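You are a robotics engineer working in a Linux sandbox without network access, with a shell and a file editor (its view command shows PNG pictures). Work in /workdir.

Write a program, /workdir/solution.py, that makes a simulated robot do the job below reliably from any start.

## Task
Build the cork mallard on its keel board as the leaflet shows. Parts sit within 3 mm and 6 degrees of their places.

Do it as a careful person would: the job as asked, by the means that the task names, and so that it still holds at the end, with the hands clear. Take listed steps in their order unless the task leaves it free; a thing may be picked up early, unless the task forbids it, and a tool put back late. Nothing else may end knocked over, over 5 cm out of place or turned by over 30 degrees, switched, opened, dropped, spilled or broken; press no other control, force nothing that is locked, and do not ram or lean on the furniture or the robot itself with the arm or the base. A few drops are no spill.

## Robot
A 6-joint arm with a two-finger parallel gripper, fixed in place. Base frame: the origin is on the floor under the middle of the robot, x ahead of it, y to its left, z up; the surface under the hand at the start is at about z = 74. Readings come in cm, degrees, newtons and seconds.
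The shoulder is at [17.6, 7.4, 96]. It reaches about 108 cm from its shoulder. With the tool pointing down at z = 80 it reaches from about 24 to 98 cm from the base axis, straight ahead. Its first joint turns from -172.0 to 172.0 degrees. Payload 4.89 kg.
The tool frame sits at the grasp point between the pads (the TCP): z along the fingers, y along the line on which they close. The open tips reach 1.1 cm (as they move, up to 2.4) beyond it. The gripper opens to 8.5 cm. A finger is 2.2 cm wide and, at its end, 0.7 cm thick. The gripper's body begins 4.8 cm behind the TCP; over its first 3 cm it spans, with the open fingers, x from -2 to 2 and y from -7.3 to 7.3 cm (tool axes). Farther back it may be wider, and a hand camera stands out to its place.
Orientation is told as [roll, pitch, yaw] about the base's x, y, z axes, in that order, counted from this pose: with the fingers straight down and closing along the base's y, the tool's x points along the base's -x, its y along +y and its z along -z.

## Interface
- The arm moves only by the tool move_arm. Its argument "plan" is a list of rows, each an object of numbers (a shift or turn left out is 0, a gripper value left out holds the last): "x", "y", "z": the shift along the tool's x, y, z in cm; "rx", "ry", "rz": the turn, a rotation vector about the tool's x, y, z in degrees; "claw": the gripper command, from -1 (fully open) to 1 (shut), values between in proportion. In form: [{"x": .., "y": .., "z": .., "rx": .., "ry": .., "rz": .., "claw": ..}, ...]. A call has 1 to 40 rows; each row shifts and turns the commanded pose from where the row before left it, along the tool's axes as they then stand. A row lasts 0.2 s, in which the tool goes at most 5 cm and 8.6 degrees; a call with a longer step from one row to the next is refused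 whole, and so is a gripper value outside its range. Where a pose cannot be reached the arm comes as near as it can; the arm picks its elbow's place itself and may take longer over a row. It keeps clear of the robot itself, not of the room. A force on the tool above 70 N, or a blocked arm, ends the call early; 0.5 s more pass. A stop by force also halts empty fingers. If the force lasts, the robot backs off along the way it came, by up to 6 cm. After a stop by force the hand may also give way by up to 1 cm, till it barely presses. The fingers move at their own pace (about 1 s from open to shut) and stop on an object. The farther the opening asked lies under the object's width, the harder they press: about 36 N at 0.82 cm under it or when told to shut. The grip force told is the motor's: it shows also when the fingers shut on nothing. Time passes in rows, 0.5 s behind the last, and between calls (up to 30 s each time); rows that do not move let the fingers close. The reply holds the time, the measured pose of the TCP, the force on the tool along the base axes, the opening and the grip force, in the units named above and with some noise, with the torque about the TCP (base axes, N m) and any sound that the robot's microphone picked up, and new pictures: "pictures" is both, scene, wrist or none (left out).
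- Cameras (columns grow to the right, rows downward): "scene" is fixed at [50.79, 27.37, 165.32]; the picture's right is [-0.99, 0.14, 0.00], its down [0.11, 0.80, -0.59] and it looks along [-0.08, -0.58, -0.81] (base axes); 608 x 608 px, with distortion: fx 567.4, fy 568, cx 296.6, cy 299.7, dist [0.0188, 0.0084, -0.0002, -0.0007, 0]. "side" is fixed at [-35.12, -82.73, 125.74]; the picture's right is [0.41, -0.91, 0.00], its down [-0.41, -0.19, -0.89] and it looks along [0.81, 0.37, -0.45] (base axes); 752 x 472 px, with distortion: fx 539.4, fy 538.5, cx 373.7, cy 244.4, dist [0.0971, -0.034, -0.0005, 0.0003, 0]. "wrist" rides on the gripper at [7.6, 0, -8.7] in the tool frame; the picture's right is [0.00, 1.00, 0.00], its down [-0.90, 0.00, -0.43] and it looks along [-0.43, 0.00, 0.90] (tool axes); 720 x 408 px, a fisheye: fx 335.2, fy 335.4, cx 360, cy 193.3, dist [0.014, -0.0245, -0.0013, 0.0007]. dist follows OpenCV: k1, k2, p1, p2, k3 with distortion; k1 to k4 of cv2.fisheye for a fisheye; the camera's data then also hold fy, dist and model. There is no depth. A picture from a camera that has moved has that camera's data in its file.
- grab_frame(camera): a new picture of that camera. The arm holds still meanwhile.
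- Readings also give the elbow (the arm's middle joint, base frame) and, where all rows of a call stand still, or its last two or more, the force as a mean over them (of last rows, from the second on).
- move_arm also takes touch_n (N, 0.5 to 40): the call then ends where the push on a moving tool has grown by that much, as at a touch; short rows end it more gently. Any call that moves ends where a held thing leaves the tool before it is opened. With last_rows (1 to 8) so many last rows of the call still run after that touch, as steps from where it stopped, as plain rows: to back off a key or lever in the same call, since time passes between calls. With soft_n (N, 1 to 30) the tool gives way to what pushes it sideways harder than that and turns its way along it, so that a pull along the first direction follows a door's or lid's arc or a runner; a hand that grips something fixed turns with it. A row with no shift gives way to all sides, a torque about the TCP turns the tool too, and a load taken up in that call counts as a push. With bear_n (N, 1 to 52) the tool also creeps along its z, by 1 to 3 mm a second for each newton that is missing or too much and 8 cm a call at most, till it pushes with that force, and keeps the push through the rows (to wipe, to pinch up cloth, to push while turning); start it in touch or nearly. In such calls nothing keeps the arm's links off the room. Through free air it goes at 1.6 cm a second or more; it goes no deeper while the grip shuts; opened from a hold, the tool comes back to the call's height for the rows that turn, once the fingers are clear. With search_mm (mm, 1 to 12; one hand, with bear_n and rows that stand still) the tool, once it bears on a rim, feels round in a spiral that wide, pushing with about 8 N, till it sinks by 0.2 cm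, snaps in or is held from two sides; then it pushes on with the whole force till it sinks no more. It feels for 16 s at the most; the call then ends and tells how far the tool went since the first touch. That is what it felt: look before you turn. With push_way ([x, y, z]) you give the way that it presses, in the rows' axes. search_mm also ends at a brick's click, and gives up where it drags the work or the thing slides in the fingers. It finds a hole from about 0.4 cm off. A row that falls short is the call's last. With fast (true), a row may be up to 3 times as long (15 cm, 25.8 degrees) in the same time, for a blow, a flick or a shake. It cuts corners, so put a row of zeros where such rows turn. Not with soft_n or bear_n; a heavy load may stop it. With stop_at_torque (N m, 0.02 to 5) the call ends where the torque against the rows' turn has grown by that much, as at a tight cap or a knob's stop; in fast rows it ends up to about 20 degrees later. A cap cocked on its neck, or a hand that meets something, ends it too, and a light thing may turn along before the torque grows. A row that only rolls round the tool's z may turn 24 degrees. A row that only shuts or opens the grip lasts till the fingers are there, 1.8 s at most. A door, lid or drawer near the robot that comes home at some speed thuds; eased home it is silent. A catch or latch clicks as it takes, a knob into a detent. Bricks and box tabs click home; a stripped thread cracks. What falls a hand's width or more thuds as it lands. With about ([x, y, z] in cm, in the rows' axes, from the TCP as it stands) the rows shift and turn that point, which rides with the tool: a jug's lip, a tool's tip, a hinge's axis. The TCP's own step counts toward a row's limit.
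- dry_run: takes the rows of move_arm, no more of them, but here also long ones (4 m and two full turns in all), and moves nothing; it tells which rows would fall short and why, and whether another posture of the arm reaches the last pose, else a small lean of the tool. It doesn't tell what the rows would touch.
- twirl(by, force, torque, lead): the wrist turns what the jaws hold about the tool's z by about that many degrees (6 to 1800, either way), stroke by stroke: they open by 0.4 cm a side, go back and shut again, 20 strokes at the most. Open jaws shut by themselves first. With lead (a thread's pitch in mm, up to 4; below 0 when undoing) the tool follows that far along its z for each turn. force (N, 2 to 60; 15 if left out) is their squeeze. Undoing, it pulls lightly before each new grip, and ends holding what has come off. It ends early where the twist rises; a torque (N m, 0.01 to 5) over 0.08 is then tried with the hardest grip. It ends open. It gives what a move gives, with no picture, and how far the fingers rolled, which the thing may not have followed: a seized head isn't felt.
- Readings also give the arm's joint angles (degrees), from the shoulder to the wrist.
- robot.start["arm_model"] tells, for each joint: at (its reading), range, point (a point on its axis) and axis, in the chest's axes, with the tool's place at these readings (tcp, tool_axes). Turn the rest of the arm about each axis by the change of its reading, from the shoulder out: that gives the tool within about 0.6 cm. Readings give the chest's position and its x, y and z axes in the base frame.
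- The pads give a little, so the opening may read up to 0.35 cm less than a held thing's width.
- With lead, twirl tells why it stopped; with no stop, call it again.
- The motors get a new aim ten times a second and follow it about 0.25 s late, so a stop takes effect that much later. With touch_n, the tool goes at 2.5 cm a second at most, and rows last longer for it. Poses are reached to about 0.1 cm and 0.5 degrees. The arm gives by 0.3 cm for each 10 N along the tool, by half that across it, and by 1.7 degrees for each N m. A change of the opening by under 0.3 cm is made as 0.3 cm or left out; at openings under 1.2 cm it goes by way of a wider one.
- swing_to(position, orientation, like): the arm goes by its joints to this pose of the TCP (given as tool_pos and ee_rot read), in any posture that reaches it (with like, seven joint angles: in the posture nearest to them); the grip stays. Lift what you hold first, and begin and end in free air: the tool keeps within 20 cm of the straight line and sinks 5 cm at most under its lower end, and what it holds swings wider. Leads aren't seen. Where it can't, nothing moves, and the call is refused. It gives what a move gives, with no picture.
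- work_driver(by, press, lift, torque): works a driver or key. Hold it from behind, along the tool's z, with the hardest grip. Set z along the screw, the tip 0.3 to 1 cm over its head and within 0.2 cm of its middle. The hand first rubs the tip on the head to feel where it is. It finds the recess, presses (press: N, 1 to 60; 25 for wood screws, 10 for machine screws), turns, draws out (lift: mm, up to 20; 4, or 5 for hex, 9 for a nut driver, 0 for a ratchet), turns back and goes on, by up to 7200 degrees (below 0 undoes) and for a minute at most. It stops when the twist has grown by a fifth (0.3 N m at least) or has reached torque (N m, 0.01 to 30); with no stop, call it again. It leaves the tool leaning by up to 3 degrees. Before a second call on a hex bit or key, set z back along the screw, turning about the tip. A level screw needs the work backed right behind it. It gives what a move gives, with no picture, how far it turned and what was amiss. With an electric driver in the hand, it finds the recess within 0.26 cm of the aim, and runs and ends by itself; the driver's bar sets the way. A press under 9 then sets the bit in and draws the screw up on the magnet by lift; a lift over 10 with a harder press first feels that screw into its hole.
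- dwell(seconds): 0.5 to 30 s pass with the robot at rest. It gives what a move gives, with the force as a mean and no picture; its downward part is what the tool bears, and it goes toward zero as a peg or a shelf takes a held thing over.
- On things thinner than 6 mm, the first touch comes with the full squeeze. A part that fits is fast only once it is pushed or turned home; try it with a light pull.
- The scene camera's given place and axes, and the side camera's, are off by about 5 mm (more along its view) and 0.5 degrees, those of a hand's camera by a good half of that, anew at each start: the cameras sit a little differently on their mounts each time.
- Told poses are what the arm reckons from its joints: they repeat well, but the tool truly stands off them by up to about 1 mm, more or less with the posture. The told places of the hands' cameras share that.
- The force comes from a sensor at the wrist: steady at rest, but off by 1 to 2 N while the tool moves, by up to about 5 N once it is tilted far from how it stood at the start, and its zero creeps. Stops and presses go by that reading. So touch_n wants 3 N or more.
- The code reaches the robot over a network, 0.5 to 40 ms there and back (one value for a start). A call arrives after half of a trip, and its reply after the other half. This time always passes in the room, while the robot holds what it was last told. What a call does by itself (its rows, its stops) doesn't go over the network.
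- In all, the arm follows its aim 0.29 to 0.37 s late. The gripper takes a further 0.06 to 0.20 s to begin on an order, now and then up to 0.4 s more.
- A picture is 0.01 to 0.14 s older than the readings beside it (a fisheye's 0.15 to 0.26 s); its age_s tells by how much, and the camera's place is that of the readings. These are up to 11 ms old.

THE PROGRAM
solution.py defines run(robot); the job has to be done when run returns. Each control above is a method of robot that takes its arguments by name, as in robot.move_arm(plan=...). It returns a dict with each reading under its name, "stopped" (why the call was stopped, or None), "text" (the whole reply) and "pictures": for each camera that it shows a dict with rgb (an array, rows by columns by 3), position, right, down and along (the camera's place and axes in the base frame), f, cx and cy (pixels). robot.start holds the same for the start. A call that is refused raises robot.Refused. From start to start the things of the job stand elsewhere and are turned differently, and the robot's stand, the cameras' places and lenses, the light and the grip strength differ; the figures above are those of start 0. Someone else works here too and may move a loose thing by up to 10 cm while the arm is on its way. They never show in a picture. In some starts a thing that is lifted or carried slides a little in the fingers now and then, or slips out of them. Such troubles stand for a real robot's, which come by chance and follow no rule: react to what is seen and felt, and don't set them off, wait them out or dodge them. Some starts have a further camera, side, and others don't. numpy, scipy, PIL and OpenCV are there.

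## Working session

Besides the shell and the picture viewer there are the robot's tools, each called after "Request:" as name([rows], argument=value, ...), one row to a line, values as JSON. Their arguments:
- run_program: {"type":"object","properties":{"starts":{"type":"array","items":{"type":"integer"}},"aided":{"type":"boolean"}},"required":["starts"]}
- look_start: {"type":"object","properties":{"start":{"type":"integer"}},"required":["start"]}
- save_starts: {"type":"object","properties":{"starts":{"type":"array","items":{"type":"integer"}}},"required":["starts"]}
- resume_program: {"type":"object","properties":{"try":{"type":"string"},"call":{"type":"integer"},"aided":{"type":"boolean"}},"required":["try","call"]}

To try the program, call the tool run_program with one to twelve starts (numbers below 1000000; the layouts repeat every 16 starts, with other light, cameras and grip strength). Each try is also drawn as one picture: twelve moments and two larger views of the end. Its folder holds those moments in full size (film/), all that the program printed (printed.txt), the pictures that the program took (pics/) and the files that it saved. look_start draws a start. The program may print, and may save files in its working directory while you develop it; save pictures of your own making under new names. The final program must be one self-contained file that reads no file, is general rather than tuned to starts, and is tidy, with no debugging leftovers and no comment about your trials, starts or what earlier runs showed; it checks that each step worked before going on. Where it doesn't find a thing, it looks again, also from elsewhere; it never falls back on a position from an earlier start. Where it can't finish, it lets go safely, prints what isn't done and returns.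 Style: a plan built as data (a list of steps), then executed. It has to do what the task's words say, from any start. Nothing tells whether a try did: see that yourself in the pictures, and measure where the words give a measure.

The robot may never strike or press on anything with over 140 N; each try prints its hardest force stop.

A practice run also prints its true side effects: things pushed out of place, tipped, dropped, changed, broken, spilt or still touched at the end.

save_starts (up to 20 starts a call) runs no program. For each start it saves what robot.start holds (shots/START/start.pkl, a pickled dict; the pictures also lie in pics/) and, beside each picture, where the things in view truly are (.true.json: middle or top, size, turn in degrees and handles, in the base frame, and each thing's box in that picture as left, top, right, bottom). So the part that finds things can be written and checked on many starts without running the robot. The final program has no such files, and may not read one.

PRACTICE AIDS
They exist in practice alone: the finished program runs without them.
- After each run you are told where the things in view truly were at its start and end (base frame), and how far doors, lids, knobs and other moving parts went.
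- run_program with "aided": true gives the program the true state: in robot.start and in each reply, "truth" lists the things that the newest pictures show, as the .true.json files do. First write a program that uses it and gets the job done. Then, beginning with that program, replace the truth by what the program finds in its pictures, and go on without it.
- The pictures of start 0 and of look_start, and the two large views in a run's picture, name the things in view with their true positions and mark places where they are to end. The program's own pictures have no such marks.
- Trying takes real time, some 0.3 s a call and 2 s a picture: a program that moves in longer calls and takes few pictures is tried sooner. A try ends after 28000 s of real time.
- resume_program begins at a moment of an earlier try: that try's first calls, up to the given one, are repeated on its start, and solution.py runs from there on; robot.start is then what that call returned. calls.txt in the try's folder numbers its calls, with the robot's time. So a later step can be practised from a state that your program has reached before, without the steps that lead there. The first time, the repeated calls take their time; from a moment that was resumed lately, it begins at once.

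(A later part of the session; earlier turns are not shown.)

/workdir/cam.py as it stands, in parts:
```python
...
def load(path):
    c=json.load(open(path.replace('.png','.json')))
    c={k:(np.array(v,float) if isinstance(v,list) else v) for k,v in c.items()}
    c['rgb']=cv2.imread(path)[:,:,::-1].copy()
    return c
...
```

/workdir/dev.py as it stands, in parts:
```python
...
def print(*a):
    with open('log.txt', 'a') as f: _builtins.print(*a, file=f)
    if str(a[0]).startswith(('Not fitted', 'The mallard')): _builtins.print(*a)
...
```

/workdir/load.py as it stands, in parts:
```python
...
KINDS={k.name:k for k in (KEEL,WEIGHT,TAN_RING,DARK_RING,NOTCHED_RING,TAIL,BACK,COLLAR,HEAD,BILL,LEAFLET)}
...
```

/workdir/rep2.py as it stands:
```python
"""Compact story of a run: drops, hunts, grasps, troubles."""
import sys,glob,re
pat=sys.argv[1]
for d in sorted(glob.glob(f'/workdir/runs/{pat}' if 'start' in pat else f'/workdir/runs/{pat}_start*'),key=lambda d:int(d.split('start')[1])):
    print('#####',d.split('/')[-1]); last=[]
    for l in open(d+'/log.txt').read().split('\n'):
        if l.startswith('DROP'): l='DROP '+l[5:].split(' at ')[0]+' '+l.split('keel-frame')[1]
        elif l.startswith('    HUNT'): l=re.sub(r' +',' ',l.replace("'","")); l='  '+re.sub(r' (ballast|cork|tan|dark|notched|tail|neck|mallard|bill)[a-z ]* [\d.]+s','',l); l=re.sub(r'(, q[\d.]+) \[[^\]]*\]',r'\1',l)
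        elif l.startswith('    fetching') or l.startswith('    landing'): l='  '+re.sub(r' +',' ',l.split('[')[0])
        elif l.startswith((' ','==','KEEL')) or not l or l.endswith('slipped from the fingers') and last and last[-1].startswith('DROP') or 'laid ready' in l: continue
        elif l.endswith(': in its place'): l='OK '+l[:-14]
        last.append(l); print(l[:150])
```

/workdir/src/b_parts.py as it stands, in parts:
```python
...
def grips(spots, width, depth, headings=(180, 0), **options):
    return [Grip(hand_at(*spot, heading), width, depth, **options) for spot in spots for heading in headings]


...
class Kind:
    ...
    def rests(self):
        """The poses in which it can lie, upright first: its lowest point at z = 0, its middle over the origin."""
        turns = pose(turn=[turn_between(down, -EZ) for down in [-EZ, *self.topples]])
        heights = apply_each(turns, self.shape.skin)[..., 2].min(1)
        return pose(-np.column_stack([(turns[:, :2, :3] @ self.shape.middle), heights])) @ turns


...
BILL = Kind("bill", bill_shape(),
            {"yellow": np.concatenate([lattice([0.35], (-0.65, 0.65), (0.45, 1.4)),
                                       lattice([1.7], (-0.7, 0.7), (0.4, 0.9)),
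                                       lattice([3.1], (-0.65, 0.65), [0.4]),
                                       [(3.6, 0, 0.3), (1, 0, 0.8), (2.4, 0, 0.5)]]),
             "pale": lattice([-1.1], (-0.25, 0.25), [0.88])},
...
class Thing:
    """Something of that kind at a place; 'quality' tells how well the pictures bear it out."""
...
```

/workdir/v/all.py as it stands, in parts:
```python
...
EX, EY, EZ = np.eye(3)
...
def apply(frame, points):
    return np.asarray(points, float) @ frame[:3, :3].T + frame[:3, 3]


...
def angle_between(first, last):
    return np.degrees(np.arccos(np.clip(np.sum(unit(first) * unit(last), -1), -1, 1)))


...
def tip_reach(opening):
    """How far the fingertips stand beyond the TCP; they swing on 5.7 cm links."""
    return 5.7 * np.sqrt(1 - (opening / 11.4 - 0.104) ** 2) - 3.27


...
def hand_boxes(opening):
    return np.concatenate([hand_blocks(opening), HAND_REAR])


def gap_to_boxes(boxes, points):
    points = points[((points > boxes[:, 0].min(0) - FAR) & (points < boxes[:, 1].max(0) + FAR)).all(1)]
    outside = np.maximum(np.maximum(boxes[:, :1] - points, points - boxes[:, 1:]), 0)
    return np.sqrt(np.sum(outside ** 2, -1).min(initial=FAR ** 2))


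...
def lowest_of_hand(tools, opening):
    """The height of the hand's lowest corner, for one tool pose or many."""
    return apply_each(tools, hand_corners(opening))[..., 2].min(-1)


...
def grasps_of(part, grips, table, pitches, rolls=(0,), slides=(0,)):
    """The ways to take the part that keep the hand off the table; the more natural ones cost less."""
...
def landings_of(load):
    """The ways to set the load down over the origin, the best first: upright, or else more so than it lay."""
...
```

Request:
run_program(starts=[100,101,102,103,104,105,106,107,108,109,110,111])

```text
start 100: the program ran to its end; ended at 532 s after 288 calls; force stops 0; side effects: none; picture: runs/036_start100/film.png
truly, at the start (base frame, cm): ballast weight middle [48.7, -36.9, 74.7], turned 160.0 degrees; ballast weight middle [48.4, -49.4, 74.7], turned 169.0 degrees; tan cork ring middle [20.1, -69.9, 74.9], turned -133.0 degrees; dark cork ring middle [72.6, -37.8, 74.9], turned -136.0 degrees; notched cork ring middle [32.4, -86.5, 74.9], turned 50.0 degrees; tail board middle [41.7, -56.1, 75.5], turned -129.0 degrees; cork back middle [62.3, -22.6, 75.8], turned 64.0 degrees; neck collar middle [70.1, -61.4, 74.4], turned -126.0 degrees; mallard head middle [51.3, -74.9, 76.9], turned 80.0 degrees; bill middle [64.8, -67.9, 74.9], turned -116.0 degrees; keel board middle [53.0, -58.7, 80.9], turned -135.0 degrees
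truly, at the end (base frame, cm): ballast weight middle [54.9, -56.7, 78.9], turned -135.0 degrees; ballast weight middle [51.5, -60.2, 78.9], turned -72.0 degrees; tan cork ring middle [53.0, -58.7, 79.1], turned -135.0 degrees; dark cork ring middle [53.0, -58.7, 80.8], turned -135.0 degrees; notched cork ring middle [53.0, -58.7, 82.5], turned -135.0 degrees; tail board middle [61.1, -50.7, 83.9], turned -135.0 degrees; cork back middle [53.0, -58.7, 85.2], turned -135.0 degrees; neck collar middle [47.5, -64.1, 84.7], turned -135.0 degrees; mallard head middle [47.1, -64.6, 88.1], turned -135.0 degrees; bill middle [44.2, -67.4, 88.6], turned -135.0 degrees; keel board middle [53.0, -58.7, 80.9], turned -135.0 degrees; leaflet middle [65.0, -89.0, 87.3], turned -133.0 degrees
The mallard is built.

start 101: the program ran to its end; ended at 1145 s after 529 calls; force stops 1, the hardest at 70 N; side effects: none; picture: runs/036_start101/film.png
truly, at the start (base frame, cm): ballast weight middle [67.0, -61.4, 74.7], turned 57.0 degrees; ballast weight middle [48.4, -32.8, 74.7], turned -177.0 degrees; tan cork ring middle [24.7, -61.3, 74.9], turned -134.0 degrees; dark cork ring middle [83.3, -27.8, 74.9], turned -127.0 degrees; notched cork ring middle [40.9, -72.3, 74.9], turned -144.0 degrees; tail board middle [40.1, -45.6, 75.5], turned 152.0 degrees; cork back middle [71.9, -16.6, 75.8], turned -141.0 degrees; neck collar middle [47.4, -42.6, 74.4], turned 126.0 degrees; mallard head middle [57.4, -85.4, 76.9], turned -2.0 degrees; bill middle [70.2, -48.5, 74.9], turned 68.0 degrees
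truly, at the end (base frame, cm): ballast weight middle [55.0, -49.6, 78.9], turned 72.0 degrees; ballast weight middle [58.6, -46.0, 78.9], turned -178.0 degrees; tan cork ring middle [56.6, -48.0, 79.1], turned -135.0 degrees; dark cork ring middle [56.6, -48.0, 80.8], turned -135.0 degrees; notched cork ring middle [56.6, -48.1, 82.5], turned -135.0 degrees; tail board middle [64.6, -40.1, 83.9], turned -135.0 degrees; cork back middle [56.6, -48.1, 85.2], turned -135.0 degrees; neck collar middle [51.1, -53.5, 84.7], turned 45.0 degrees; mallard head middle [50.7, -54.0, 88.1], turned -135.0 degrees; bill middle [47.7, -56.7, 88.6], turned -136.0 degrees; keel board middle [56.6, -48.0, 80.9], turned -135.0 degrees; leaflet middle [80.9, -70.2, 87.3], turned -130.0 degrees
The mallard is built.

start 102: the program ran to its end; ended at 505 s after 259 calls; force stops 0; side effects: none; picture: runs/036_start102/film.png
truly, at the start (base frame, cm): ballast weight middle [69.3, -15.8, 74.7], turned 137.0 degrees; ballast weight middle [75.2, -60.6, 74.7], turned 177.0 degrees; tan cork ring middle [37.9, -58.6, 74.9], turned 39.0 degrees; dark cork ring middle [96.6, -25.0, 74.9], turned -153.0 degrees; notched cork ring middle [51.4, -81.4, 74.9], turned 1.0 degrees; tail board middle [54.4, -31.3, 75.5], turned -131.0 degrees; cork back middle [85.6, -5.7, 75.8], turned -126.0 degrees; neck collar middle [71.7, -24.7, 74.4], turned -145.0 degrees; mallard head middle [61.7, -65.0, 76.9], turned 117.0 degrees; bill middle [78.0, -47.6, 74.9], turned -119.0 degrees
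truly, at the end (base frame, cm): ballast weight middle [69.3, -42.5, 78.9], turned 132.0 degrees; ballast weight middle [65.7, -46.0, 78.9], turned 61.0 degrees; tan cork ring middle [67.2, -44.5, 79.1], turned -135.0 degrees; dark cork ring middle [67.2, -44.5, 80.8], turned -135.0 degrees; notched cork ring middle [67.2, -44.5, 82.5], turned -135.0 degrees; tail board middle [75.2, -36.6, 83.9], turned -135.0 degrees; cork back middle [67.2, -44.5, 85.2], turned -135.0 degrees; neck collar middle [61.7, -49.9, 84.7], turned -135.0 degrees; mallard head middle [61.3, -50.5, 88.1], turned -135.0 degrees; bill middle [58.4, -53.3, 88.6], turned -135.0 degrees; keel board middle [67.2, -44.5, 80.9], turned -135.0 degrees; leaflet middle [90.4, -66.9, 87.3], turned -131.0 degrees
The mallard is built.

start 103: the program ran to its end; ended at 668 s after 348 calls; force stops 0; side effects: none; picture: runs/036_start103/film.png
truly, at the start (base frame, cm): ballast weight middle [61.7, -56.1, 74.7], turned 93.0 degrees; ballast weight middle [28.0, -45.2, 74.7], turned 35.0 degrees; tan cork ring middle [24.6, -61.6, 74.9], turned -134.0 degrees; dark cork ring middle [89.8, -30.5, 74.9], turned -47.0 degrees; notched cork ring middle [35.4, -70.5, 74.9], turned -131.0 degrees; tail board middle [39.8, -40.2, 75.5], turned 43.0 degrees; cork back middle [63.1, -23.9, 75.8], turned -133.0 degrees; neck collar middle [49.7, -36.6, 74.4], turned -164.0 degrees; mallard head middle [55.7, -68.1, 76.9], turned 114.0 degrees; bill middle [78.1, -42.8, 74.9], turned -21.0 degrees
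truly, at the end (base frame, cm): ballast weight middle [55.1, -49.7, 78.9], turned 9.0 degrees; ballast weight middle [58.6, -46.2, 78.9], turned 29.0 degrees; tan cork ring middle [56.5, -48.0, 79.1], turned -135.0 degrees; dark cork ring middle [56.7, -48.1, 80.8], turned -135.0 degrees; notched cork ring middle [56.5, -48.1, 82.5], turned -135.0 degrees; tail board middle [64.6, -40.0, 83.9], turned -135.0 degrees; cork back middle [56.6, -48.1, 85.2], turned -135.0 degrees; neck collar middle [51.1, -53.6, 84.7], turned 135.0 degrees; mallard head middle [50.7, -54.1, 88.1], turned -135.0 degrees; bill middle [47.8, -56.9, 88.6], turned -135.0 degrees; keel board middle [56.6, -48.1, 80.9], turned -135.0 degrees; leaflet middle [78.3, -70.3, 87.3], turned -140.0 degrees
The mallard is built.

start 104: the program ran to its end; ended at 516 s after 268 calls; force stops 0; side effects: none; picture: runs/036_start104/film.png
truly, at the start (base frame, cm): ballast weight middle [44.7, -33.0, 74.7], turned -141.0 degrees; ballast weight middle [52.7, -31.8, 74.7], turned 105.0 degrees; tan cork ring middle [19.1, -60.4, 74.9], turned -126.0 degrees; dark cork ring middle [76.3, -25.6, 74.9], turned -138.0 degrees; notched cork ring middle [33.4, -67.7, 74.9], turned -135.0 degrees; tail board middle [33.8, -45.8, 75.5], turned 126.0 degrees; cork back middle [62.2, -16.4, 75.8], turned -150.0 degrees; neck collar middle [41.0, -43.8, 74.4], turned -35.0 degrees; mallard head middle [47.9, -71.5, 76.9], turned -97.0 degrees; bill middle [55.2, -56.3, 74.9], turned -128.0 degrees; keel board middle [53.0, -44.5, 80.9], turned -135.0 degrees
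truly, at the end (base frame, cm): ballast weight middle [55.1, -42.5, 78.9], turned -134.0 degrees; ballast weight middle [51.6, -46.1, 78.9], turned 1.0 degrees; tan cork ring middle [53.1, -44.6, 79.1], turned -135.0 degrees; dark cork ring middle [53.1, -44.5, 80.8], turned -135.0 degrees; notched cork ring middle [53.1, -44.6, 82.5], turned -135.0 degrees; tail board middle [61.0, -36.5, 83.9], turned -135.0 degrees; cork back middle [53.1, -44.6, 85.2], turned -135.0 degrees; neck collar middle [47.6, -50.0, 84.7], turned 46.0 degrees; mallard head middle [47.2, -50.6, 88.1], turned -135.0 degrees; bill middle [44.3, -53.4, 88.6], turned -135.0 degrees; keel board middle [53.1, -44.5, 80.9], turned -135.0 degrees; leaflet middle [76.9, -59.7, 87.3], turned -127.0 degrees
The mallard is built.

start 105: the program ran to its end; ended at 508 s after 260 calls; force stops 0; side effects: none; picture: runs/036_start105/film.png
truly, at the start (base frame, cm): ballast weight middle [43.5, -71.0, 74.7], turned 129.0 degrees; ballast weight middle [65.1, -47.1, 74.7], turned -40.0 degrees; tan cork ring middle [14.9, -68.2, 74.9], turned -135.0 degrees; dark cork ring middle [78.8, -36.4, 74.9], turned -166.0 degrees; notched cork ring middle [37.6, -93.4, 74.9], turned 130.0 degrees; tail board middle [33.6, -48.4, 75.5], turned -17.0 degrees; cork back middle [62.9, -20.9, 75.8], turned 23.0 degrees; neck collar middle [40.9, -43.5, 74.4], turned 18.0 degrees; mallard head middle [47.0, -78.6, 76.9], turned -143.0 degrees; bill middle [62.7, -65.3, 74.9], turned 44.0 degrees
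truly, at the end (base frame, cm): ballast weight middle [51.6, -53.2, 78.9], turned 92.0 degrees; ballast weight middle [48.0, -56.6, 78.9], turned -152.0 degrees; tan cork ring middle [49.6, -55.1, 79.1], turned -135.0 degrees; dark cork ring middle [49.5, -55.2, 80.8], turned -135.0 degrees; notched cork ring middle [49.5, -55.2, 82.5], turned -135.0 degrees; tail board middle [57.5, -47.1, 83.9], turned -135.0 degrees; cork back middle [49.6, -55.1, 85.2], turned -134.0 degrees; neck collar middle [44.1, -60.7, 84.7], turned 45.0 degrees; mallard head middle [43.7, -61.2, 88.1], turned -135.0 degrees; bill middle [40.8, -64.0, 88.6], turned -135.0 degrees; keel board middle [49.6, -55.1, 80.9], turned -135.0 degrees; leaflet middle [78.3, -69.1, 87.3], turned -135.0 degrees
The mallard is built.

start 106: the program ran to its end; ended at 464 s after 255 calls; force stops 0; side effects: none; picture: runs/036_start106/film.png
truly, at the start (base frame, cm): ballast weight middle [44.4, -46.4, 74.7], turned -77.0 degrees; ballast weight middle [46.8, -27.9, 74.7], turned 156.0 degrees; tan cork ring middle [28.4, -57.3, 74.9], turned -136.0 degrees; dark cork ring middle [89.7, -31.8, 74.9], turned -132.0 degrees; notched cork ring middle [42.5, -70.1, 74.9], turned -126.0 degrees; tail board middle [42.3, -40.1, 75.5], turned -136.0 degrees; cork back middle [74.5, -17.8, 75.8], turned -128.0 degrees; neck collar middle [51.2, -34.6, 74.4], turned -126.0 degrees; mallard head middle [60.7, -60.1, 76.9], turned 176.0 degrees; bill middle [60.9, -29.3, 74.9], turned 146.0 degrees; keel board middle [60.1, -44.5, 80.9], turned -135.0 degrees
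truly, at the end (base frame, cm): ballast weight middle [58.7, -46.1, 78.9], turned 150.0 degrees; ballast weight middle [62.2, -42.5, 78.9], turned 156.0 degrees; tan cork ring middle [60.1, -44.4, 79.1], turned -135.0 degrees; dark cork ring middle [60.1, -44.6, 80.8], turned -135.0 degrees; notched cork ring middle [60.2, -44.5, 82.5], turned -135.0 degrees; tail board middle [68.1, -36.5, 83.9], turned -135.0 degrees; cork back middle [60.2, -44.6, 85.2], turned -135.0 degrees; neck collar middle [54.7, -50.1, 84.7], turned -45.0 degrees; mallard head middle [54.3, -50.6, 88.1], turned -135.0 degrees; bill middle [51.4, -53.4, 88.6], turned -135.0 degrees; keel board middle [60.1, -44.5, 80.9], turned -135.0 degrees; leaflet middle [82.6, -65.7, 87.3], turned -138.0 degrees
The mallard is built.

start 107: the program ran to its end; ended at 642 s after 335 calls; force stops 0; side effects: none; picture: runs/036_start107/film.png
truly, at the start (base frame, cm): ballast weight middle [47.0, -37.9, 74.7], turned -53.0 degrees; ballast weight middle [52.3, -17.1, 74.7], turned -8.0 degrees; tan cork ring middle [25.9, -52.8, 74.9], turned -141.0 degrees; dark cork ring middle [89.7, -20.3, 74.9], turned 52.0 degrees; notched cork ring middle [40.7, -76.6, 74.9], turned 114.0 degrees; tail board middle [39.9, -33.3, 75.5], turned -165.0 degrees; cork back middle [70.9, -11.0, 75.8], turned -118.0 degrees; neck collar middle [54.7, -25.8, 74.4], turned -117.0 degrees; mallard head middle [59.5, -57.0, 76.9], turned -35.0 degrees; bill middle [70.5, -40.7, 74.9], turned -140.0 degrees
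truly, at the end (base frame, cm): ballast weight middle [55.1, -42.5, 78.9], turned -162.0 degrees; ballast weight middle [58.6, -39.0, 78.9], turned -5.0 degrees; tan cork ring middle [56.6, -41.0, 79.1], turned -135.0 degrees; dark cork ring middle [56.6, -40.9, 80.8], turned -135.0 degrees; notched cork ring middle [56.6, -40.9, 82.5], turned -135.0 degrees; tail board middle [64.5, -32.9, 83.9], turned -133.0 degrees; cork back middle [56.6, -41.0, 85.2], turned -135.0 degrees; neck collar middle [51.0, -46.5, 84.7], turned -135.0 degrees; mallard head middle [50.8, -47.0, 88.1], turned -133.0 degrees; bill middle [48.0, -49.9, 88.6], turned -134.0 degrees; keel board middle [56.6, -41.0, 80.9], turned -135.0 degrees; leaflet middle [79.9, -58.8, 87.3], turned -138.0 degrees
The mallard is built.

start 108: the program ran to its end; ended at 483 s after 258 calls; force stops 0; side effects: none; picture: runs/036_start108/film.png
truly, at the start (base frame, cm): ballast weight middle [56.1, -62.5, 74.7], turned 0.0 degrees; ballast weight middle [47.8, -34.9, 74.7], turned -109.0 degrees; tan cork ring middle [30.8, -57.5, 74.9], turned -137.0 degrees; dark cork ring middle [86.0, -20.5, 74.9], turned -138.0 degrees; notched cork ring middle [43.0, -78.9, 74.9], turned 110.0 degrees; tail board middle [43.2, -42.9, 75.5], turned 115.0 degrees; cork back middle [69.7, -14.3, 75.8], turned 63.0 degrees; neck collar middle [60.1, -28.6, 74.4], turned -45.0 degrees; mallard head middle [62.7, -65.4, 76.9], turned 65.0 degrees; bill middle [97.0, -34.7, 74.9], turned 7.0 degrees; keel board middle [60.1, -44.5, 80.9], turned -135.0 degrees
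truly, at the end (base frame, cm): ballast weight middle [62.2, -42.5, 78.9], turned 46.0 degrees; ballast weight middle [58.5, -46.0, 78.9], turned 69.0 degrees; tan cork ring middle [60.1, -44.4, 79.1], turned -135.0 degrees; dark cork ring middle [60.1, -44.5, 80.8], turned -135.0 degrees; notched cork ring middle [60.1, -44.4, 82.5], turned -135.0 degrees; tail board middle [68.0, -36.5, 83.9], turned -135.0 degrees; cork back middle [60.1, -44.6, 85.2], turned -135.0 degrees; neck collar middle [54.6, -50.0, 84.7], turned -136.0 degrees; mallard head middle [54.3, -50.5, 88.1], turned -135.0 degrees; bill middle [51.4, -53.4, 88.6], turned -135.0 degrees; keel board middle [60.1, -44.5, 80.9], turned -135.0 degrees; leaflet middle [83.7, -65.8, 87.3], turned -132.0 degrees
The mallard is built.

start 109: the program ran to its end; ended at 496 s after 260 calls; force stops 0; side effects: none; picture: runs/036_start109/film.png
truly, at the start (base frame, cm): ballast weight middle [53.1, -38.9, 74.7], turned -44.0 degrees; ballast weight middle [58.9, -67.9, 74.7], turned -159.0 degrees; tan cork ring middle [23.7, -58.3, 74.9], turned -137.0 degrees; dark cork ring middle [87.2, -29.4, 74.9], turned 70.0 degrees; notched cork ring middle [34.4, -78.7, 74.9], turned -49.0 degrees; tail board middle [41.2, -39.5, 75.5], turned -91.0 degrees; cork back middle [72.3, -18.7, 75.8], turned 40.0 degrees; neck collar middle [58.2, -29.7, 74.4], turned -133.0 degrees; mallard head middle [53.4, -84.7, 76.9], turned 147.0 degrees; bill middle [71.4, -50.2, 74.9], turned 78.0 degrees
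truly, at the end (base frame, cm): ballast weight middle [55.1, -49.5, 78.9], turned -135.0 degrees; ballast weight middle [58.6, -46.0, 78.9], turned -163.0 degrees; tan cork ring middle [56.6, -48.0, 79.1], turned -135.0 degrees; dark cork ring middle [56.6, -48.0, 80.8], turned -135.0 degrees; notched cork ring middle [56.6, -48.0, 82.5], turned -135.0 degrees; tail board middle [64.7, -40.1, 83.9], turned -135.0 degrees; cork back middle [56.6, -48.0, 85.2], turned -135.0 degrees; neck collar middle [51.1, -53.5, 84.7], turned -135.0 degrees; mallard head middle [50.7, -54.0, 88.1], turned -135.0 degrees; bill middle [47.8, -56.8, 88.6], turned -135.0 degrees; keel board middle [56.6, -48.0, 80.9], turned -135.0 degrees; leaflet middle [79.1, -69.9, 87.3], turned -133.0 degrees
The mallard is built.

start 110: the program ran to its end; ended at 564 s after 298 calls; force stops 0; side effects: none; picture: runs/036_start110/film.png
truly, at the start (base frame, cm): ballast weight middle [40.8, -44.2, 74.7], turned 156.0 degrees; ballast weight middle [26.9, -47.3, 74.7], turned -46.0 degrees; tan cork ring middle [12.4, -72.5, 74.9], turned -150.0 degrees; dark cork ring middle [85.0, -47.1, 74.9], turned -53.0 degrees; notched cork ring middle [27.1, -85.8, 74.9], turned -131.0 degrees; tail board middle [30.5, -53.5, 75.5], turned -156.0 degrees; cork back middle [57.4, -23.7, 75.8], turned -130.0 degrees; neck collar middle [44.8, -37.4, 74.4], turned -174.0 degrees; mallard head middle [57.8, -69.5, 76.9], turned 103.0 degrees; bill middle [71.2, -51.4, 74.9], turned -49.0 degrees; keel board middle [49.5, -55.1, 80.9], turned -135.0 degrees
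truly, at the end (base frame, cm): ballast weight middle [48.1, -56.7, 78.9], turned -39.0 degrees; ballast weight middle [51.6, -53.2, 78.9], turned -58.0 degrees; tan cork ring middle [49.6, -55.2, 79.1], turned -135.0 degrees; dark cork ring middle [49.5, -55.1, 80.8], turned -135.0 degrees; notched cork ring middle [49.5, -55.1, 82.5], turned -135.0 degrees; tail board middle [57.6, -47.2, 83.9], turned -136.0 degrees; cork back middle [49.5, -55.2, 85.2], turned -135.0 degrees; neck collar middle [44.0, -60.6, 84.7], turned -135.0 degrees; mallard head middle [43.6, -61.1, 88.1], turned -135.0 degrees; bill middle [40.7, -63.9, 88.6], turned -135.0 degrees; keel board middle [49.6, -55.1, 80.9], turned -135.0 degrees; leaflet middle [70.7, -80.3, 87.3], turned -130.0 degrees
The mallard is built.

start 111: the program ran to its end; ended at 564 s after 306 calls; force stops 0; side effects: none; picture: runs/036_start111/film.png
truly, at the start (base frame, cm): ballast weight middle [48.8, -35.5, 74.7], turned 42.0 degrees; ballast weight middle [69.2, -36.3, 74.7], turned -124.0 degrees; tan cork ring middle [17.1, -62.5, 74.9], turned -140.0 degrees; dark cork ring middle [84.8, -28.9, 74.9], turned 117.0 degrees; notched cork ring middle [37.0, -79.8, 74.9], turned 149.0 degrees; tail board middle [36.4, -43.4, 75.5], turned -26.0 degrees; cork back middle [59.6, -15.1, 75.8], turned 45.0 degrees; neck collar middle [73.8, -44.2, 74.4], turned 18.0 degrees; mallard head middle [43.1, -63.0, 76.9], turned 0.0 degrees; bill middle [64.5, -29.1, 74.9], turned -162.0 degrees
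truly, at the end (base frame, cm): ballast weight middle [51.5, -46.0, 78.9], turned -62.0 degrees; ballast weight middle [55.0, -42.5, 78.9], turned -134.0 degrees; tan cork ring middle [53.1, -44.5, 79.1], turned -135.0 degrees; dark cork ring middle [53.0, -44.5, 80.8], turned -135.0 degrees; notched cork ring middle [53.0, -44.5, 82.5], turned -135.0 degrees; tail board middle [61.0, -36.5, 83.9], turned -136.0 degrees; cork back middle [53.1, -44.5, 85.2], turned -134.0 degrees; neck collar middle [47.6, -50.1, 84.7], turned 45.0 degrees; mallard head middle [47.2, -50.5, 88.1], turned -135.0 degrees; bill middle [44.3, -53.3, 88.6], turned -135.0 degrees; keel board middle [53.1, -44.5, 80.9], turned -135.0 degrees; leaflet middle [75.4, -67.3, 87.3], turned -139.0 degrees
The mallard is built.
```

```bash
cd /workdir; python rep2.py 036 | grep -v "^OK" | cut -c1-140
```

```text
##### 036_start100
   fetching_grasp 1.1s cost0.75 lean0 
   landing 0.7s cost0.76 lean0 
ballast weight: the fingers didn't close on it
   HUNT1 low-0.0 [q0.90 [ 50.68 -31.82 74.58] yaw-170 tilt2, q0.90 yaw-116 tilt0] o25
The mallard is built.
##### 036_start101
   fetching_grasp 0.4s cost0.50 lean0 
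   landing 0.9s cost0.56 lean0 
dark cork ring: it slipped from the fingers
   HUNT1 low-0.1 [q0.92 [ 83.66 -27.97 74.81] yaw-124 tilt0, q0.82 yaw-124 tilt180] o43
   fetching_grasp 1.3s cost6.67 lean45 
   landing 0.4s cost3.52 lean45 
bill: it slipped from the fingers
   HUNT2 low-0.3 [q0.66 [ 81.84 -42.75 74.23] yaw176 tilt163, q0.60 yaw177 tilt9] o107
   HUNT3 low0.0 [q0.77 [ 81.64 -42.72 74.45] yaw175 tilt161, q0.65 yaw176 tilt6] o110
CHECKED lost 0 moved [0. 0. 0.] [ 0.  0. -0.]
   HUNT4 low-0.0 [q0.77 [ 81.63 -42.74 74.4 ] yaw175 tilt161, q0.68 yaw177 tilt9] o115
   fetching_grasp 0.4s cost23.12 lean21 
bill: the fingers didn't close on it
   HUNT5 low-0.1 [q0.81 [ 80.87 -43.32 74.36] yaw173 tilt161, q0.81 yaw173 tilt7] o120
   HUNT6 low-0.0 [q0.82 [ 80.92 -43.31 74.41] yaw173 tilt161, q0.70 yaw174 tilt7] o123
   fetching_grasp 0.4s cost23.45 lean27 
bill: the fingers didn't close on it
   HUNT7 low-0.0 [q0.75 [ 80.46 -43.78 74.41] yaw175 tilt161, q0.73 yaw175 tilt4] o128
   HUNT8 low0.0 [q0.81 [ 80.48 -43.78 74.45] yaw175 tilt161, q0.67 yaw175 tilt6] o131
   fetching_grasp 0.4s cost22.68 lean19 
bill: the fingers didn't close on it
   HUNT9 low-0.0 [q0.79 [ 79.49 -44.36 75.06] yaw172 tilt5, q0.78 yaw172 tilt161] o136
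   HUNT10 low0.0 [q0.83 [ 79.68 -44.39 74.45] yaw172 tilt161, q0.69 yaw172 tilt5] o139
   fetching_grasp 0.5s cost23.14 lean27 
bill: the fingers didn't close on it
   HUNT11 low-0.0 [q0.75 [ 79.07 -45.01 74.39] yaw171 tilt162, q0.73 yaw172 tilt5] o144
   HUNT12 low-0.0 [q0.83 [ 79.1 -44.97 74.4 ] yaw171 tilt161, q0.67 yaw172 tilt7] o147
   fetching_grasp 0.5s cost22.91 lean19 
bill: the fingers didn't close on it
   HUNT13 low-0.2 [q0.79 [ 78.08 -45.2 74.91] yaw157 tilt6, q0.76 yaw157 tilt161] o152
   HUNT14 low0.0 [q0.79 [ 78.27 -45.26 74.45] yaw157 tilt160, q0.68 yaw158 tilt6] o155
   fetching_grasp 0.5s cost23.36 lean25 
bill: the fingers didn't close on it
   HUNT15 low-0.1 [q0.80 [ 77.4 -45.45 74.37] yaw151 tilt161, q0.78 yaw151 tilt4] o160
   HUNT16 low0.0 [q0.85 [ 77.41 -45.45 74.44] yaw151 tilt161, q0.75 yaw151 tilt5] o163
   fetching_grasp 0.5s cost23.03 lean21 
bill: the fingers didn't close on it
   HUNT17 low-0.1 [q0.73 [ 76.94 -44.45 74.97] yaw160 tilt8, q0.72 yaw162 tilt162] o168
   HUNT18 low0.0 [q0.77 [ 77.08 -44.5 74.43] yaw162 tilt161, q0.72 yaw161 tilt5] o171
   fetching_grasp 0.4s cost23.08 lean21 
   landing 1.7s cost16.78 lean52 
   HUNT19 low-0.1 [q0.84 [ 78.72 -31.8 74.98] yaw1 tilt89, q0.48 yaw14 tilt96] o178
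   HUNT20 low-0.0 [q0.83 [ 78.75 -31.8 75.03] yaw1 tilt90, q0.40 yaw1 tilt3] o181
   fetching_grasp 0.4s cost8.13 lean36 
   landing 0.4s cost4.46 lean2 
   HUNT21 low-0.1 [q0.88 [ 78.71 -32.37 74.84] yaw2 tilt2, q0.71 yaw2 tilt161] o188
bill: it isn't seen in its place
   HUNT22 low13.3 [q0.80 [ 47.66 -57.28 88.63] yaw-134 tilt11, q0.66 yaw-134 tilt153] o202
   HUNT23 low13.4 [q0.84 [ 47.76 -57.23 88.5 ] yaw-134 tilt5, q0.58 yaw-135 tilt155] o205
The mallard is built.
##### 036_start102
   fetching_grasp 0.5s cost1.95 lean0 
   landing 0.6s cost0.79 lean0 
The mallard is built.
##### 036_start103
ballast weight: it slipped from the fingers
   HUNT1 low-0.1 [q0.83 [ 61.78 -56.01 74.65] yaw-76 tilt3, q0.82 yaw2 tilt2] o15
CHECKED lost 0 moved [-0.  0.  0.] [0. 0. 0.]
mallard head: it doesn't go onto its pin
   landing 0.4s cost0.64 lean0 
CHECKED lost 0 moved [-0.  0.  0.] [0. 0. 0.]
The mallard is built.
##### 036_start104
   fetching_grasp 0.5s cost1.95 lean0 
   landing 2.1s cost0.73 lean0 
The mallard is built.
##### 036_start105
tan cork ring: the fingers met something
   HUNT1 low-0.1 [q0.93 [ 13.45 -77.64 74.84] yaw-134 tilt0, q0.42 yaw40 tilt1] o30
The mallard is built.
##### 036_start106
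The mallard is built.
##### 036_start107
   fetching_grasp 0.5s cost0.50 lean0 
   landing 1.2s cost0.40 lean0 
notched cork ring: it slipped from the fingers
   HUNT1 low-0.3 [q0.85 [ 44.16 -69.04 74.59] yaw138 tilt0, q0.49 yaw-42 tilt179] o52
mallard head: it slipped from the fingers
   HUNT2 low-0.1 [q0.80 [ 60.68 -58.02 76.84] yaw-34 tilt0, q0.56 yaw147 tilt28] o108
The mallard is built.
##### 036_start108
The mallard is built.
##### 036_start109
The mallard is built.
##### 036_start110
tan cork ring: it can't be made out in the fingers
   landing 0.3s cost1.93 lean5 
CHECKED lost 0 moved [-0. -0.  0.] [ 0.  0. -0.]
The mallard is built.
##### 036_start111
cork back: it slipped from the fingers
   HUNT1 low-0.1 [q0.93 [ 59.24 -15.2 75.7 ] yaw43 tilt1, q0.42 yaw42 tilt164] o74
The mallard is built.
```

```bash
cd /workdir && grep -n "stopped" runs/036_start101/log.txt | grep -v "changed by as" | cut -c1-260; awk '/^== bill/{n++} n>=1' runs/036_start101/log.txt | grep -v "stock\|refine" | cut -c1-200 | sed -n '1,40p'
```

```text
158:      m 22 t227 [86.54, -30.6, 88.67] [0.3, -0.2, 52.4] d[27.27 20.71 -2.05] [0.  0.  7.6] F[ 0.   0.4 -0.8] w0.0  stopped in row 5: the held thing left the tool; the commande 
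378:      m 36 t547 [61.54, -53.66, 95.99] [0.2, -0.2, -68.0] d[16.14  5.4   5.62] [   0.4   -0.3 -112.9] F[0.8 0.7 0.1] w0.0  stopped in row 19: the held thing left the tool; the command ['heard: thud']
408:      m  2 t620 [81.39, -42.11, 78.02] [12.1, -17.0, -100.6] d[0.2  0.08 1.21] [-0.  -0.4  0.1] F[0.12 0.95 2.81] w0.0  stopped in row 1: the force on the tool passed its limit at  
429:      m  2 t669 [80.96, -42.42, 78.06] [-13.9, 23.4, 74.1] d[0.44 0.18 1.17] [-0.3 -0.7 -0.2] F[ 1.06  3.87 11.37] w0.0  stopped in row 1: the held thing left the tool; the commande 
450:      m  2 t714 [80.27, -43.31, 78.06] [11.9, -15.0, -100.6] d[0.26 0.01 1.25] [-0.1 -0.  -0.1] F[0.12 1.62 6.76] w0.0  stopped in row 2: the held thing left the tool; the commande 
492:      m  2 t811 [78.75, -44.48, 78.02] [11.7, -15.0, -104.3] d[ 0.07 -0.01  1.21] [ 0.1 -0.  -0. ] F[1.48 0.93 8.45] w0.0  stopped in row 2: the held thing left the tool; the commande 
513:      m  2 t858 [78.76, -44.35, 77.99] [6.9, -23.8, -122.2] d[0.49 0.19 1.41] [-0.1 -0.5  0.1] F[ 3.78  2.96 15.67] w0.0  stopped in row 1: the held thing left the tool; the commande 
534:      m  2 t909 [76.79, -45.98, 77.92] [-11.7, -17.5, 67.5] d[ 0.06 -0.3   1.09] [-0.1  0.2  0.2] F[ 0.08 -1.11  6.16] w0.04  stopped in row 2: the held thing left the tool; the commande 
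== bill cpu 43 
    fitting_grasp 0.0s cost0.00 lean0 [ 73.04 -49.79  76.59] grip [ 1.6  -0.    2.71] [  0.  -0. 180.]
      m 29 t532 [73.09, -49.82, 82.51] [-0.2, 0.0, -150.6] d[ 0.05 -0.03 -0.08] [ 0.2  0.1 -0.3] F[0.1 0.2 0.7] w8.51   
    search bill views=1 0.1s ['q0.81 [ 72.93 -50.    74.85] yaw30 tilt0'] [102]
    fitting_grasp 0.0s cost0.00 lean0 [ 73.26 -49.81  76.59] grip [ 1.6  -0.    2.71] [  0.  -0. 180.]
      m  2 t535 [73.08, -49.81, 82.51] [-0.2, 0.0, -150.5] d[ 0.04 -0.02 -0.08] [ 0.2  0.1 -0.2] F[0.27 0.22 0.66] w3.74   
      m  2 t536 [73.29, -49.83, 80.54] [-0.2, 0.0, -150.5] d[ 0.03 -0.02 -0.05] [ 0.2  0.1 -0.4] F[0.2 0.3 0.4] w3.74   
      m  9 t538 [73.3, -49.82, 76.51] [-0.2, 0.0, -150.5] d[ 0.04 -0.01 -0.08] [ 0.2  0.1 -0.4] F[0.3 0.1 0.5] w3.74 {'touch_n': 6}  
      m  2 t541 [73.3, -49.83, 76.52] [-0.2, 0.0, -150.0] d[ 0.04 -0.02 -0.07] [0.2 0.1 0.1] F[0.23 0.54 0.93] w2.07   
    gauge s0.79/0.82 change [-0.04  0.03 -0.  ] [0.  0.  0.5] bias [ 0.   -0.    0.03] [0.  0.8 0.1] o104
      m 36 t547 [61.54, -53.66, 95.99] [0.2, -0.2, -68.0] d[16.14  5.4   5.62] [   0.4   -0.3 -112.9] F[0.8 0.7 0.1] w0.0  stopped in row 19: the held thing left the tool; the command ['heard: thud']
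bill: it slipped from the fingers
== bill cpu 44 doubt
      m 12 t551 [61.71, -54.07, 93.0] [-0.2, -0.1, -60.0] d[ 0.  0. -0.] [-0.2  0.1 -0. ] F[0.33 0.24 0.44] w0.0   
      m  2 t553 [61.71, -54.07, 93.01] [-0.2, -0.1, -60.0] d[0.   0.   0.01] [-0.2  0.1 -0. ] F[0.25 0.49 0.7 ] w8.47   
      m 12 t557 [61.72, -54.07, 93.02] [0.0, 0.0, -149.9] d[0.01 0.   0.02] [0.  0.  0.1] F[0.1 0.5 0. ] w8.47   
      m 23 t564 [61.72, -54.05, 93.03] [0.3, 0.0, 30.3] d[0.01 0.02 0.03] [0.3 0.2 0.3] F[0.2 0.3 0.7] w8.47   
    HUNT2 bill 1.9s low-0.3 ['q0.66 [ 81.84 -42.75  74.23] yaw176 tilt163', 'q0.60 [ 81.92 -42.8   74.77] yaw177 tilt9'] o107
      m 11 t570 [81.81, -42.7, 83.02] [0.3, 0.0, 30.2] d[-0.03  0.05 -0.03] [0.3 0.2 0.2] F[ 0.37 -0.07  0.5 ] w8.47   
      m 12 t574 [81.78, -42.7, 83.04] [0.2, 0.0, -59.9] d[-0.06  0.05 -0.01] [ 0.1 -0.2  0.1] F[ 0.2 -0.5  0.5] w8.47   
      m 12 t578 [81.8, -42.72, 83.04] [-0.1, 0.1, -150.2] d[-0.04  0.03 -0.01] [ 0.1 -0.  -0.2] F[0.4 0.  0.5] w8.47   
    HUNT3 bill 2.5s low0.0 ['q0.77 [ 81.64 -42.72  74.45] yaw175 tilt161', 'q0.65 [ 81.48 -42.71  75.09] yaw176 tilt6'] o110
      m 13 t586 [53.53, -51.06, 99.63] [-0.1, 0.0, -150.1] d[-0.04 -0.   -0.  ] [ 0.1  0.  -0.1] F[-0.03 -0.01  0.14] w8.47   
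      m 12 t590 [53.53, -51.06, 99.62] [-0.1, 0.1, -60.0] d[-0.04 -0.   -0.01] [0.  0.1 0. ] F[0.8 0.1 0.2] w8.47   
      m 12 t594 [53.52, -51.06, 99.6] [0.0, 0.1, 30.1] d[-0.05 -0.   -0.03] [-0.1  0.1  0.1] F[0.4 0.2 0.1] w8.47   
CHECKED lost 0 moved [0. 0. 0.] [ 0.  0. -0.]
== bill cpu 52 
      m 13 t599 [81.6, -42.64, 83.26] [0.0, 0.1, 30.1] d[-0.04  0.08 -0.02] [-0.1  0.1  0.1] F[ 0.29 -0.06  0.28] w8.47   
      m 12 t603 [81.59, -42.66, 83.28] [-0.1, 0.0, -59.9] d[-0.05  0.06  0.  ] [-0.1  0.1  0.1] F[-0.2 -0.3  0.6] w8.47   
      m 12 t607 [81.58, -42.66, 83.29] [-0.1, 0.0, -150.1] d[-0.06  0.06  0.01] [ 0.1  0.  -0.1] F[ 0.4 -0.1  0.4] w8.47   
    HUNT4 bill 2.4s low-0.0 ['q0.77 [ 81.63 -42.74  74.4 ] yaw175 tilt161', 'q0.68 [ 81.48 -42.75  75.04] yaw177 tilt9'] o115
    fitting_grasp 0.0s None 
    fetching_grasp 0.4s cost23.12 lean21 [ 81.19 -42.19  76.81] grip [ 0.9   0.5  -1.47] [-122.   119.4   27.6]
      m  2 t613 [81.58, -42.66, 83.29] [-0.1, 0.0, -150.0] d[-0.06  0.06  0.01] [ 0.1  0.1 -0. ] F[0.5  0.07 0.41] w7.07   
      m 10 t615 [80.56, -40.84, 80.61] [11.6, -16.9, -100.5] d[-0.04  0.08  0.05] [0.2 0.  0. ] F[ 0.6 -0.3  0.9] w7.07   
      m 10 t618 [81.14, -42.16, 76.9] [11.6, -16.9, -100.5] d[-0.05  0.03  0.09] [0.2 0.  0. ] F[0.2 0.5 1.2] w7.07 {'touch_n': 6}  
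      m  2 t620 [81.39, -42.11, 78.02] [12.1, -17.0, -100.6] d[0.2  0.08 1.21] [-0.  -0.4  0.1] F[0.12 0.95 2.81] w0.0  stopped in row 1: the force on the tool passed its limit at  
      m  2 t622 [81.39, -42.1, 77.99] [12.1, -17.0, -100.7] d[ 0.    0.01 -0.03] [-0.   0.  -0.1] F[0.47 0.25 1.1 ] w7.03   
      m  5 t624 [80.52, -40.15, 83.45] [11.6, -17.1, -100.5] d[ 0.05  0.04 -0.18] [-0.   0.5 -0. ] F[0.7 0.2 0.4] w7.03   
bill: the fingers didn't close on it
```

```bash
cd /workdir && grep -n "BILL = " -B14 -A14 src/b_parts.py
```

```text
209-            + face_grips([(8.3, -1.9, 0.47), (8.3, 1.9, 0.47)], 0.94, 0.7),
210-            topples=[(0, 0.62, 0.78), (0, -0.62, 0.78), EZ], rights_from=55,
211-            levers=[((-1, side * 3.9, 0), turn_about((0, side * 1.1, 3.5), side * 38 * EX)) for side in (-1, 1)])
212-COLLAR = Kind("neck collar", disc_shape(1.96, 0.92, oblong(0.755, 0.755), LIGHT),
213-              {"white": stack((circle(1.55, count=12), 0.7), (circle(1.5, count=6), 0.25))},
214-              grips([(0, 0, 0.55)], 3.92, 0.35, [0]),
215-              grips([(0, 0, 0.55)], 3.92, 0.35, (22, 45, 68)) + face_grips([(0.9, 0, 0.46)], 0.92, 0.7),
216-              turns=(0, 90, 180, 270), doubts=(0, 30, 60), topples=[EY, EX + EY], rights_from=45, reversible=True)
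217-HEAD = Kind("mallard head", head_shape(),
218-            {"green": stack((circle(1.45, count=8), 0.35), (circle(1.4, count=4), 1.6), (egg(0.7, 2.3, 1.6, 8), 3.8),
219-                            (circle(0.9, 0.8, 4), 5.3))},
220-            grips([(1.0, 0, 3.8)], 3.95, 1.2),
221-            grips([(0.68, 0, 3.8)], 5.48, 1.0, (90, 270)) + face_grips([(0.75, 0, 2.98)], 5.95, 0.8),
222-            topples=[(0, 1, -0.05), (0, -1, -0.05), (1, 0, -0.56), EX, -EX], rights_from=8)
223:BILL = Kind("bill", bill_shape(),
224-            {"yellow": np.concatenate([lattice([0.35], (-0.65, 0.65), (0.45, 1.4)),
225-                                       lattice([1.7], (-0.7, 0.7), (0.4, 0.9)),
226-                                       lattice([3.1], (-0.65, 0.65), [0.4]),
227-                                       [(3.6, 0, 0.3), (1, 0, 0.8), (2.4, 0, 0.5)]]),
228-             "pale": lattice([-1.1], (-0.25, 0.25), [0.88])},
229-            grips([(1.6, 0, 0.75)], 2.1, 0.45),
230-            grips([(0.7, 0, 0.85)], 2.05, 0.5) + grips([(1.2, 0, 0.3)], 5.43, 0.38, (90, 270), clearance=-0.08),
231-            topples=[EY, -EY, (0.33, 0, 0.94)], rights_from=68)
232-
233-
234-@dataclass(eq=False)
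235-class Thing:
236-    """Something of that kind at a place; 'quality' tells how well the pictures bear it out."""
237-    kind: Kind
```

```bash
cd /workdir && grep -n "^def grips" -B14 -A22 src/b_parts.py; grep -n "^def bill_shape" -A12 src/b_parts.py; cat > t26.py <<'EOF'
from load import *
for k in KINDS.values(): print(k.name,sorted({round(g.width,2) for g in [*k.grips,*k.spare_grips]}))
print([(w,round(tip_reach(w),2)) for w in (0,1,2,3,4,5,5.43,6,7,8.5)])
part=Thing(BILL,BILL.rests[3]); print(part.tilt,BILL.shape.centroid)
for extra in [(0.7,0,0.85),(0.7,0,0.5),(0.7,0,0.3),(1.0,0,0.3),(0.4,0,0.4)]:
    G=grasps_of(part,grips([extra],2.05,0.5),0.0,range(-180,180,9))
    R=[]
    for g in G:
        L=landings_of(g.load)
        if L: R.append((g.cost+L[0].cost,g,L[0]))
    print(extra,len(G),'max lean',max(angle_between(g.tool[:3,2],-EZ) for g in G))
    for c,g,l in sorted(R,key=lambda r:r[0])[:2]:
        print(f'   cost{c:.1f} lean{angle_between(g.tool[:3,2],-EZ):.0f} low{lowest_of_hand(g.tool,2.05):.2f} -> rest{l.rest} lean{angle_between(l.tool[:3,2],-EZ):.0f} heldtilt{Thing(BILL,l.tool@g.load.hold).tilt:.0f}',
              'clear',gap_to_boxes(hand_boxes(3.05),apply(g.load.hold,BILL.shape.skin)))
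EOF
python t26.py
```

```text
97-    tenon = [(x, side * (0.6 - cut), 0.876 + level * (0.38 - cut)) for x, cut in ((0, 0), (-1.38, 0), (-1.5, 0.12))
98-             for side in (-1, 1) for level in (-1, 1)]
99-    return Shape(Solid(body, (1, 0, -0.4)), Solid(tenon, (1, 0, -0.4), LIGHT, keep=lambda at: at[:, 0] < -0.01))
100-
101-
102-class Grip(NamedTuple):
103-    """A line on which the fingers can close: the tool's axes at its middle, the part's width along it, how far
104-    the fingertips go past it, and how far they stay above the table."""
105-    frame: np.ndarray
106-    width: float
107-    depth: float
108-    clearance: float = 0.12
109-
110-
111:def grips(spots, width, depth, headings=(180, 0), **options):
112-    return [Grip(hand_at(*spot, heading), width, depth, **options) for spot in spots for heading in headings]
113-
114-
115-def face_grips(spots, width, depth):
116-    """Grips that close on the top and the underside."""
117-    return [Grip(pose(spot, (side * 90, 0, 0)), width, depth) for spot in spots for side in (-1, 1)]
118-
119-
120-@dataclass(eq=False)
121-class Kind:
122-    name: str
123-    shape: Shape
124-    colours: dict = None  # points of the part by the colour that shows there, its main colour first
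125-    grips: list = ()  # those by which it is fitted
126-    spare_grips: list = ()  # those by which it is only moved or set upright
127-    turns: tuple = (0,)  # turns about z that leave it the same
128-    doubts: tuple = (0, 180)  # turns about z that only its edges tell apart
129-    topples: tuple = ()  # its directions that can point down after a fall
130-    rights_from: float = 0.0  # the steepest tilt from which it is let fall flat
131-    reversible: bool = False  # its top and its underside are alike
132-    blot: tuple = ()  # points of a dark mark that tells its top from its underside
133-    levers: list = ()  # where a finger tips it off its ridge when it is upside down, each with the move that it makes
93:def bill_shape():
94-    sections = ((0, 1.0, 1.82), (2.0, 1.06, 1.09), (3.37, 0.99, 0.65), (3.93, 0.51, 0.47))
95-    body = [(x, side * (half - cut), z) for x, half, top in sections for side in (-1, 1)
96-            for z, cut in ((0.12, 0.08), (0.2, 0), (top - 0.08, 0), (top, 0.08))]
97-    tenon = [(x, side * (0.6 - cut), 0.876 + level * (0.38 - cut)) for x, cut in ((0, 0), (-1.38, 0), (-1.5, 0.12))
98-             for side in (-1, 1) for level in (-1, 1)]
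99-    return Shape(Solid(body, (1, 0, -0.4)), Solid(tenon, (1, 0, -0.4), LIGHT, keep=lambda at: at[:, 0] < -0.01))
100-
101-
102-class Grip(NamedTuple):
103-    """A line on which the fingers can close: the tool's axes at its middle, the part's width along it, how far
104-    the fingertips go past it, and how far they stay above the table."""
105-    frame: np.ndarray
keel board []
ballast weight [1.38, 3.4]
tan cork ring [1.75, 2.8]
dark cork ring [1.75, 2.8]
notched cork ring [1.75, 2.6]
tail board [0.72, 1.0, 3.6]
cork back [0.94, 2.45, 3.5]
neck collar [0.92, 3.92]
mallard head [3.95, 5.48, 5.95]
bill [2.05, 2.1, 5.43]
leaflet []
[(0, np.float64(2.4)), (1, np.float64(2.43)), (2, np.float64(2.42)), (3, np.float64(2.36)), (4, np.float64(2.25)), (5, np.float64(2.1)), (5.43, np.float64(2.02)), (6, np.float64(1.9)), (7, np.float64(1.63)), (8.5, np.float64(1.1))]
160.65567072787886 [1.17 0.01 0.76]
(0.7, 0, 0.85) 48 max lean 55.34432927212115
   cost15.2 lean44 low0.12 -> rest0 lean49 heldtilt68 clear 0.5000952738539486
   cost15.4 lean44 low0.12 -> rest0 lean49 heldtilt68 clear 0.5000952738539484
(0.7, 0, 0.5) 48 max lean 55.34432927212115
   cost13.5 lean44 low0.12 -> rest0 lean49 heldtilt68 clear 0.49773287447858827
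   cost13.8 lean44 low0.12 -> rest0 lean49 heldtilt68 clear 0.4977328744785885
(0.7, 0, 0.3) 48 max lean 55.34432927212115
   cost12.6 lean44 low0.12 -> rest0 lean49 heldtilt68 clear 0.4914275009473103
   cost12.8 lean44 low0.12 -> rest0 lean49 heldtilt68 clear 0.49142750094731064
(1.0, 0, 0.3) 48 max lean 55.34432927212115
   cost13.1 lean44 low0.12 -> rest0 lean49 heldtilt68 clear 0.4876736204095331
   cost13.3 lean44 low0.12 -> rest0 lean49 heldtilt68 clear 0.4876736204095331
(0.4, 0, 0.4) 48 max lean 55.34432927212115
   cost12.5 lean44 low0.12 -> rest0 lean49 heldtilt68 clear 0.500095273328004
   cost12.8 lean44 low0.12 -> rest0 lean49 heldtilt68 clear 0.5000952733280037
```

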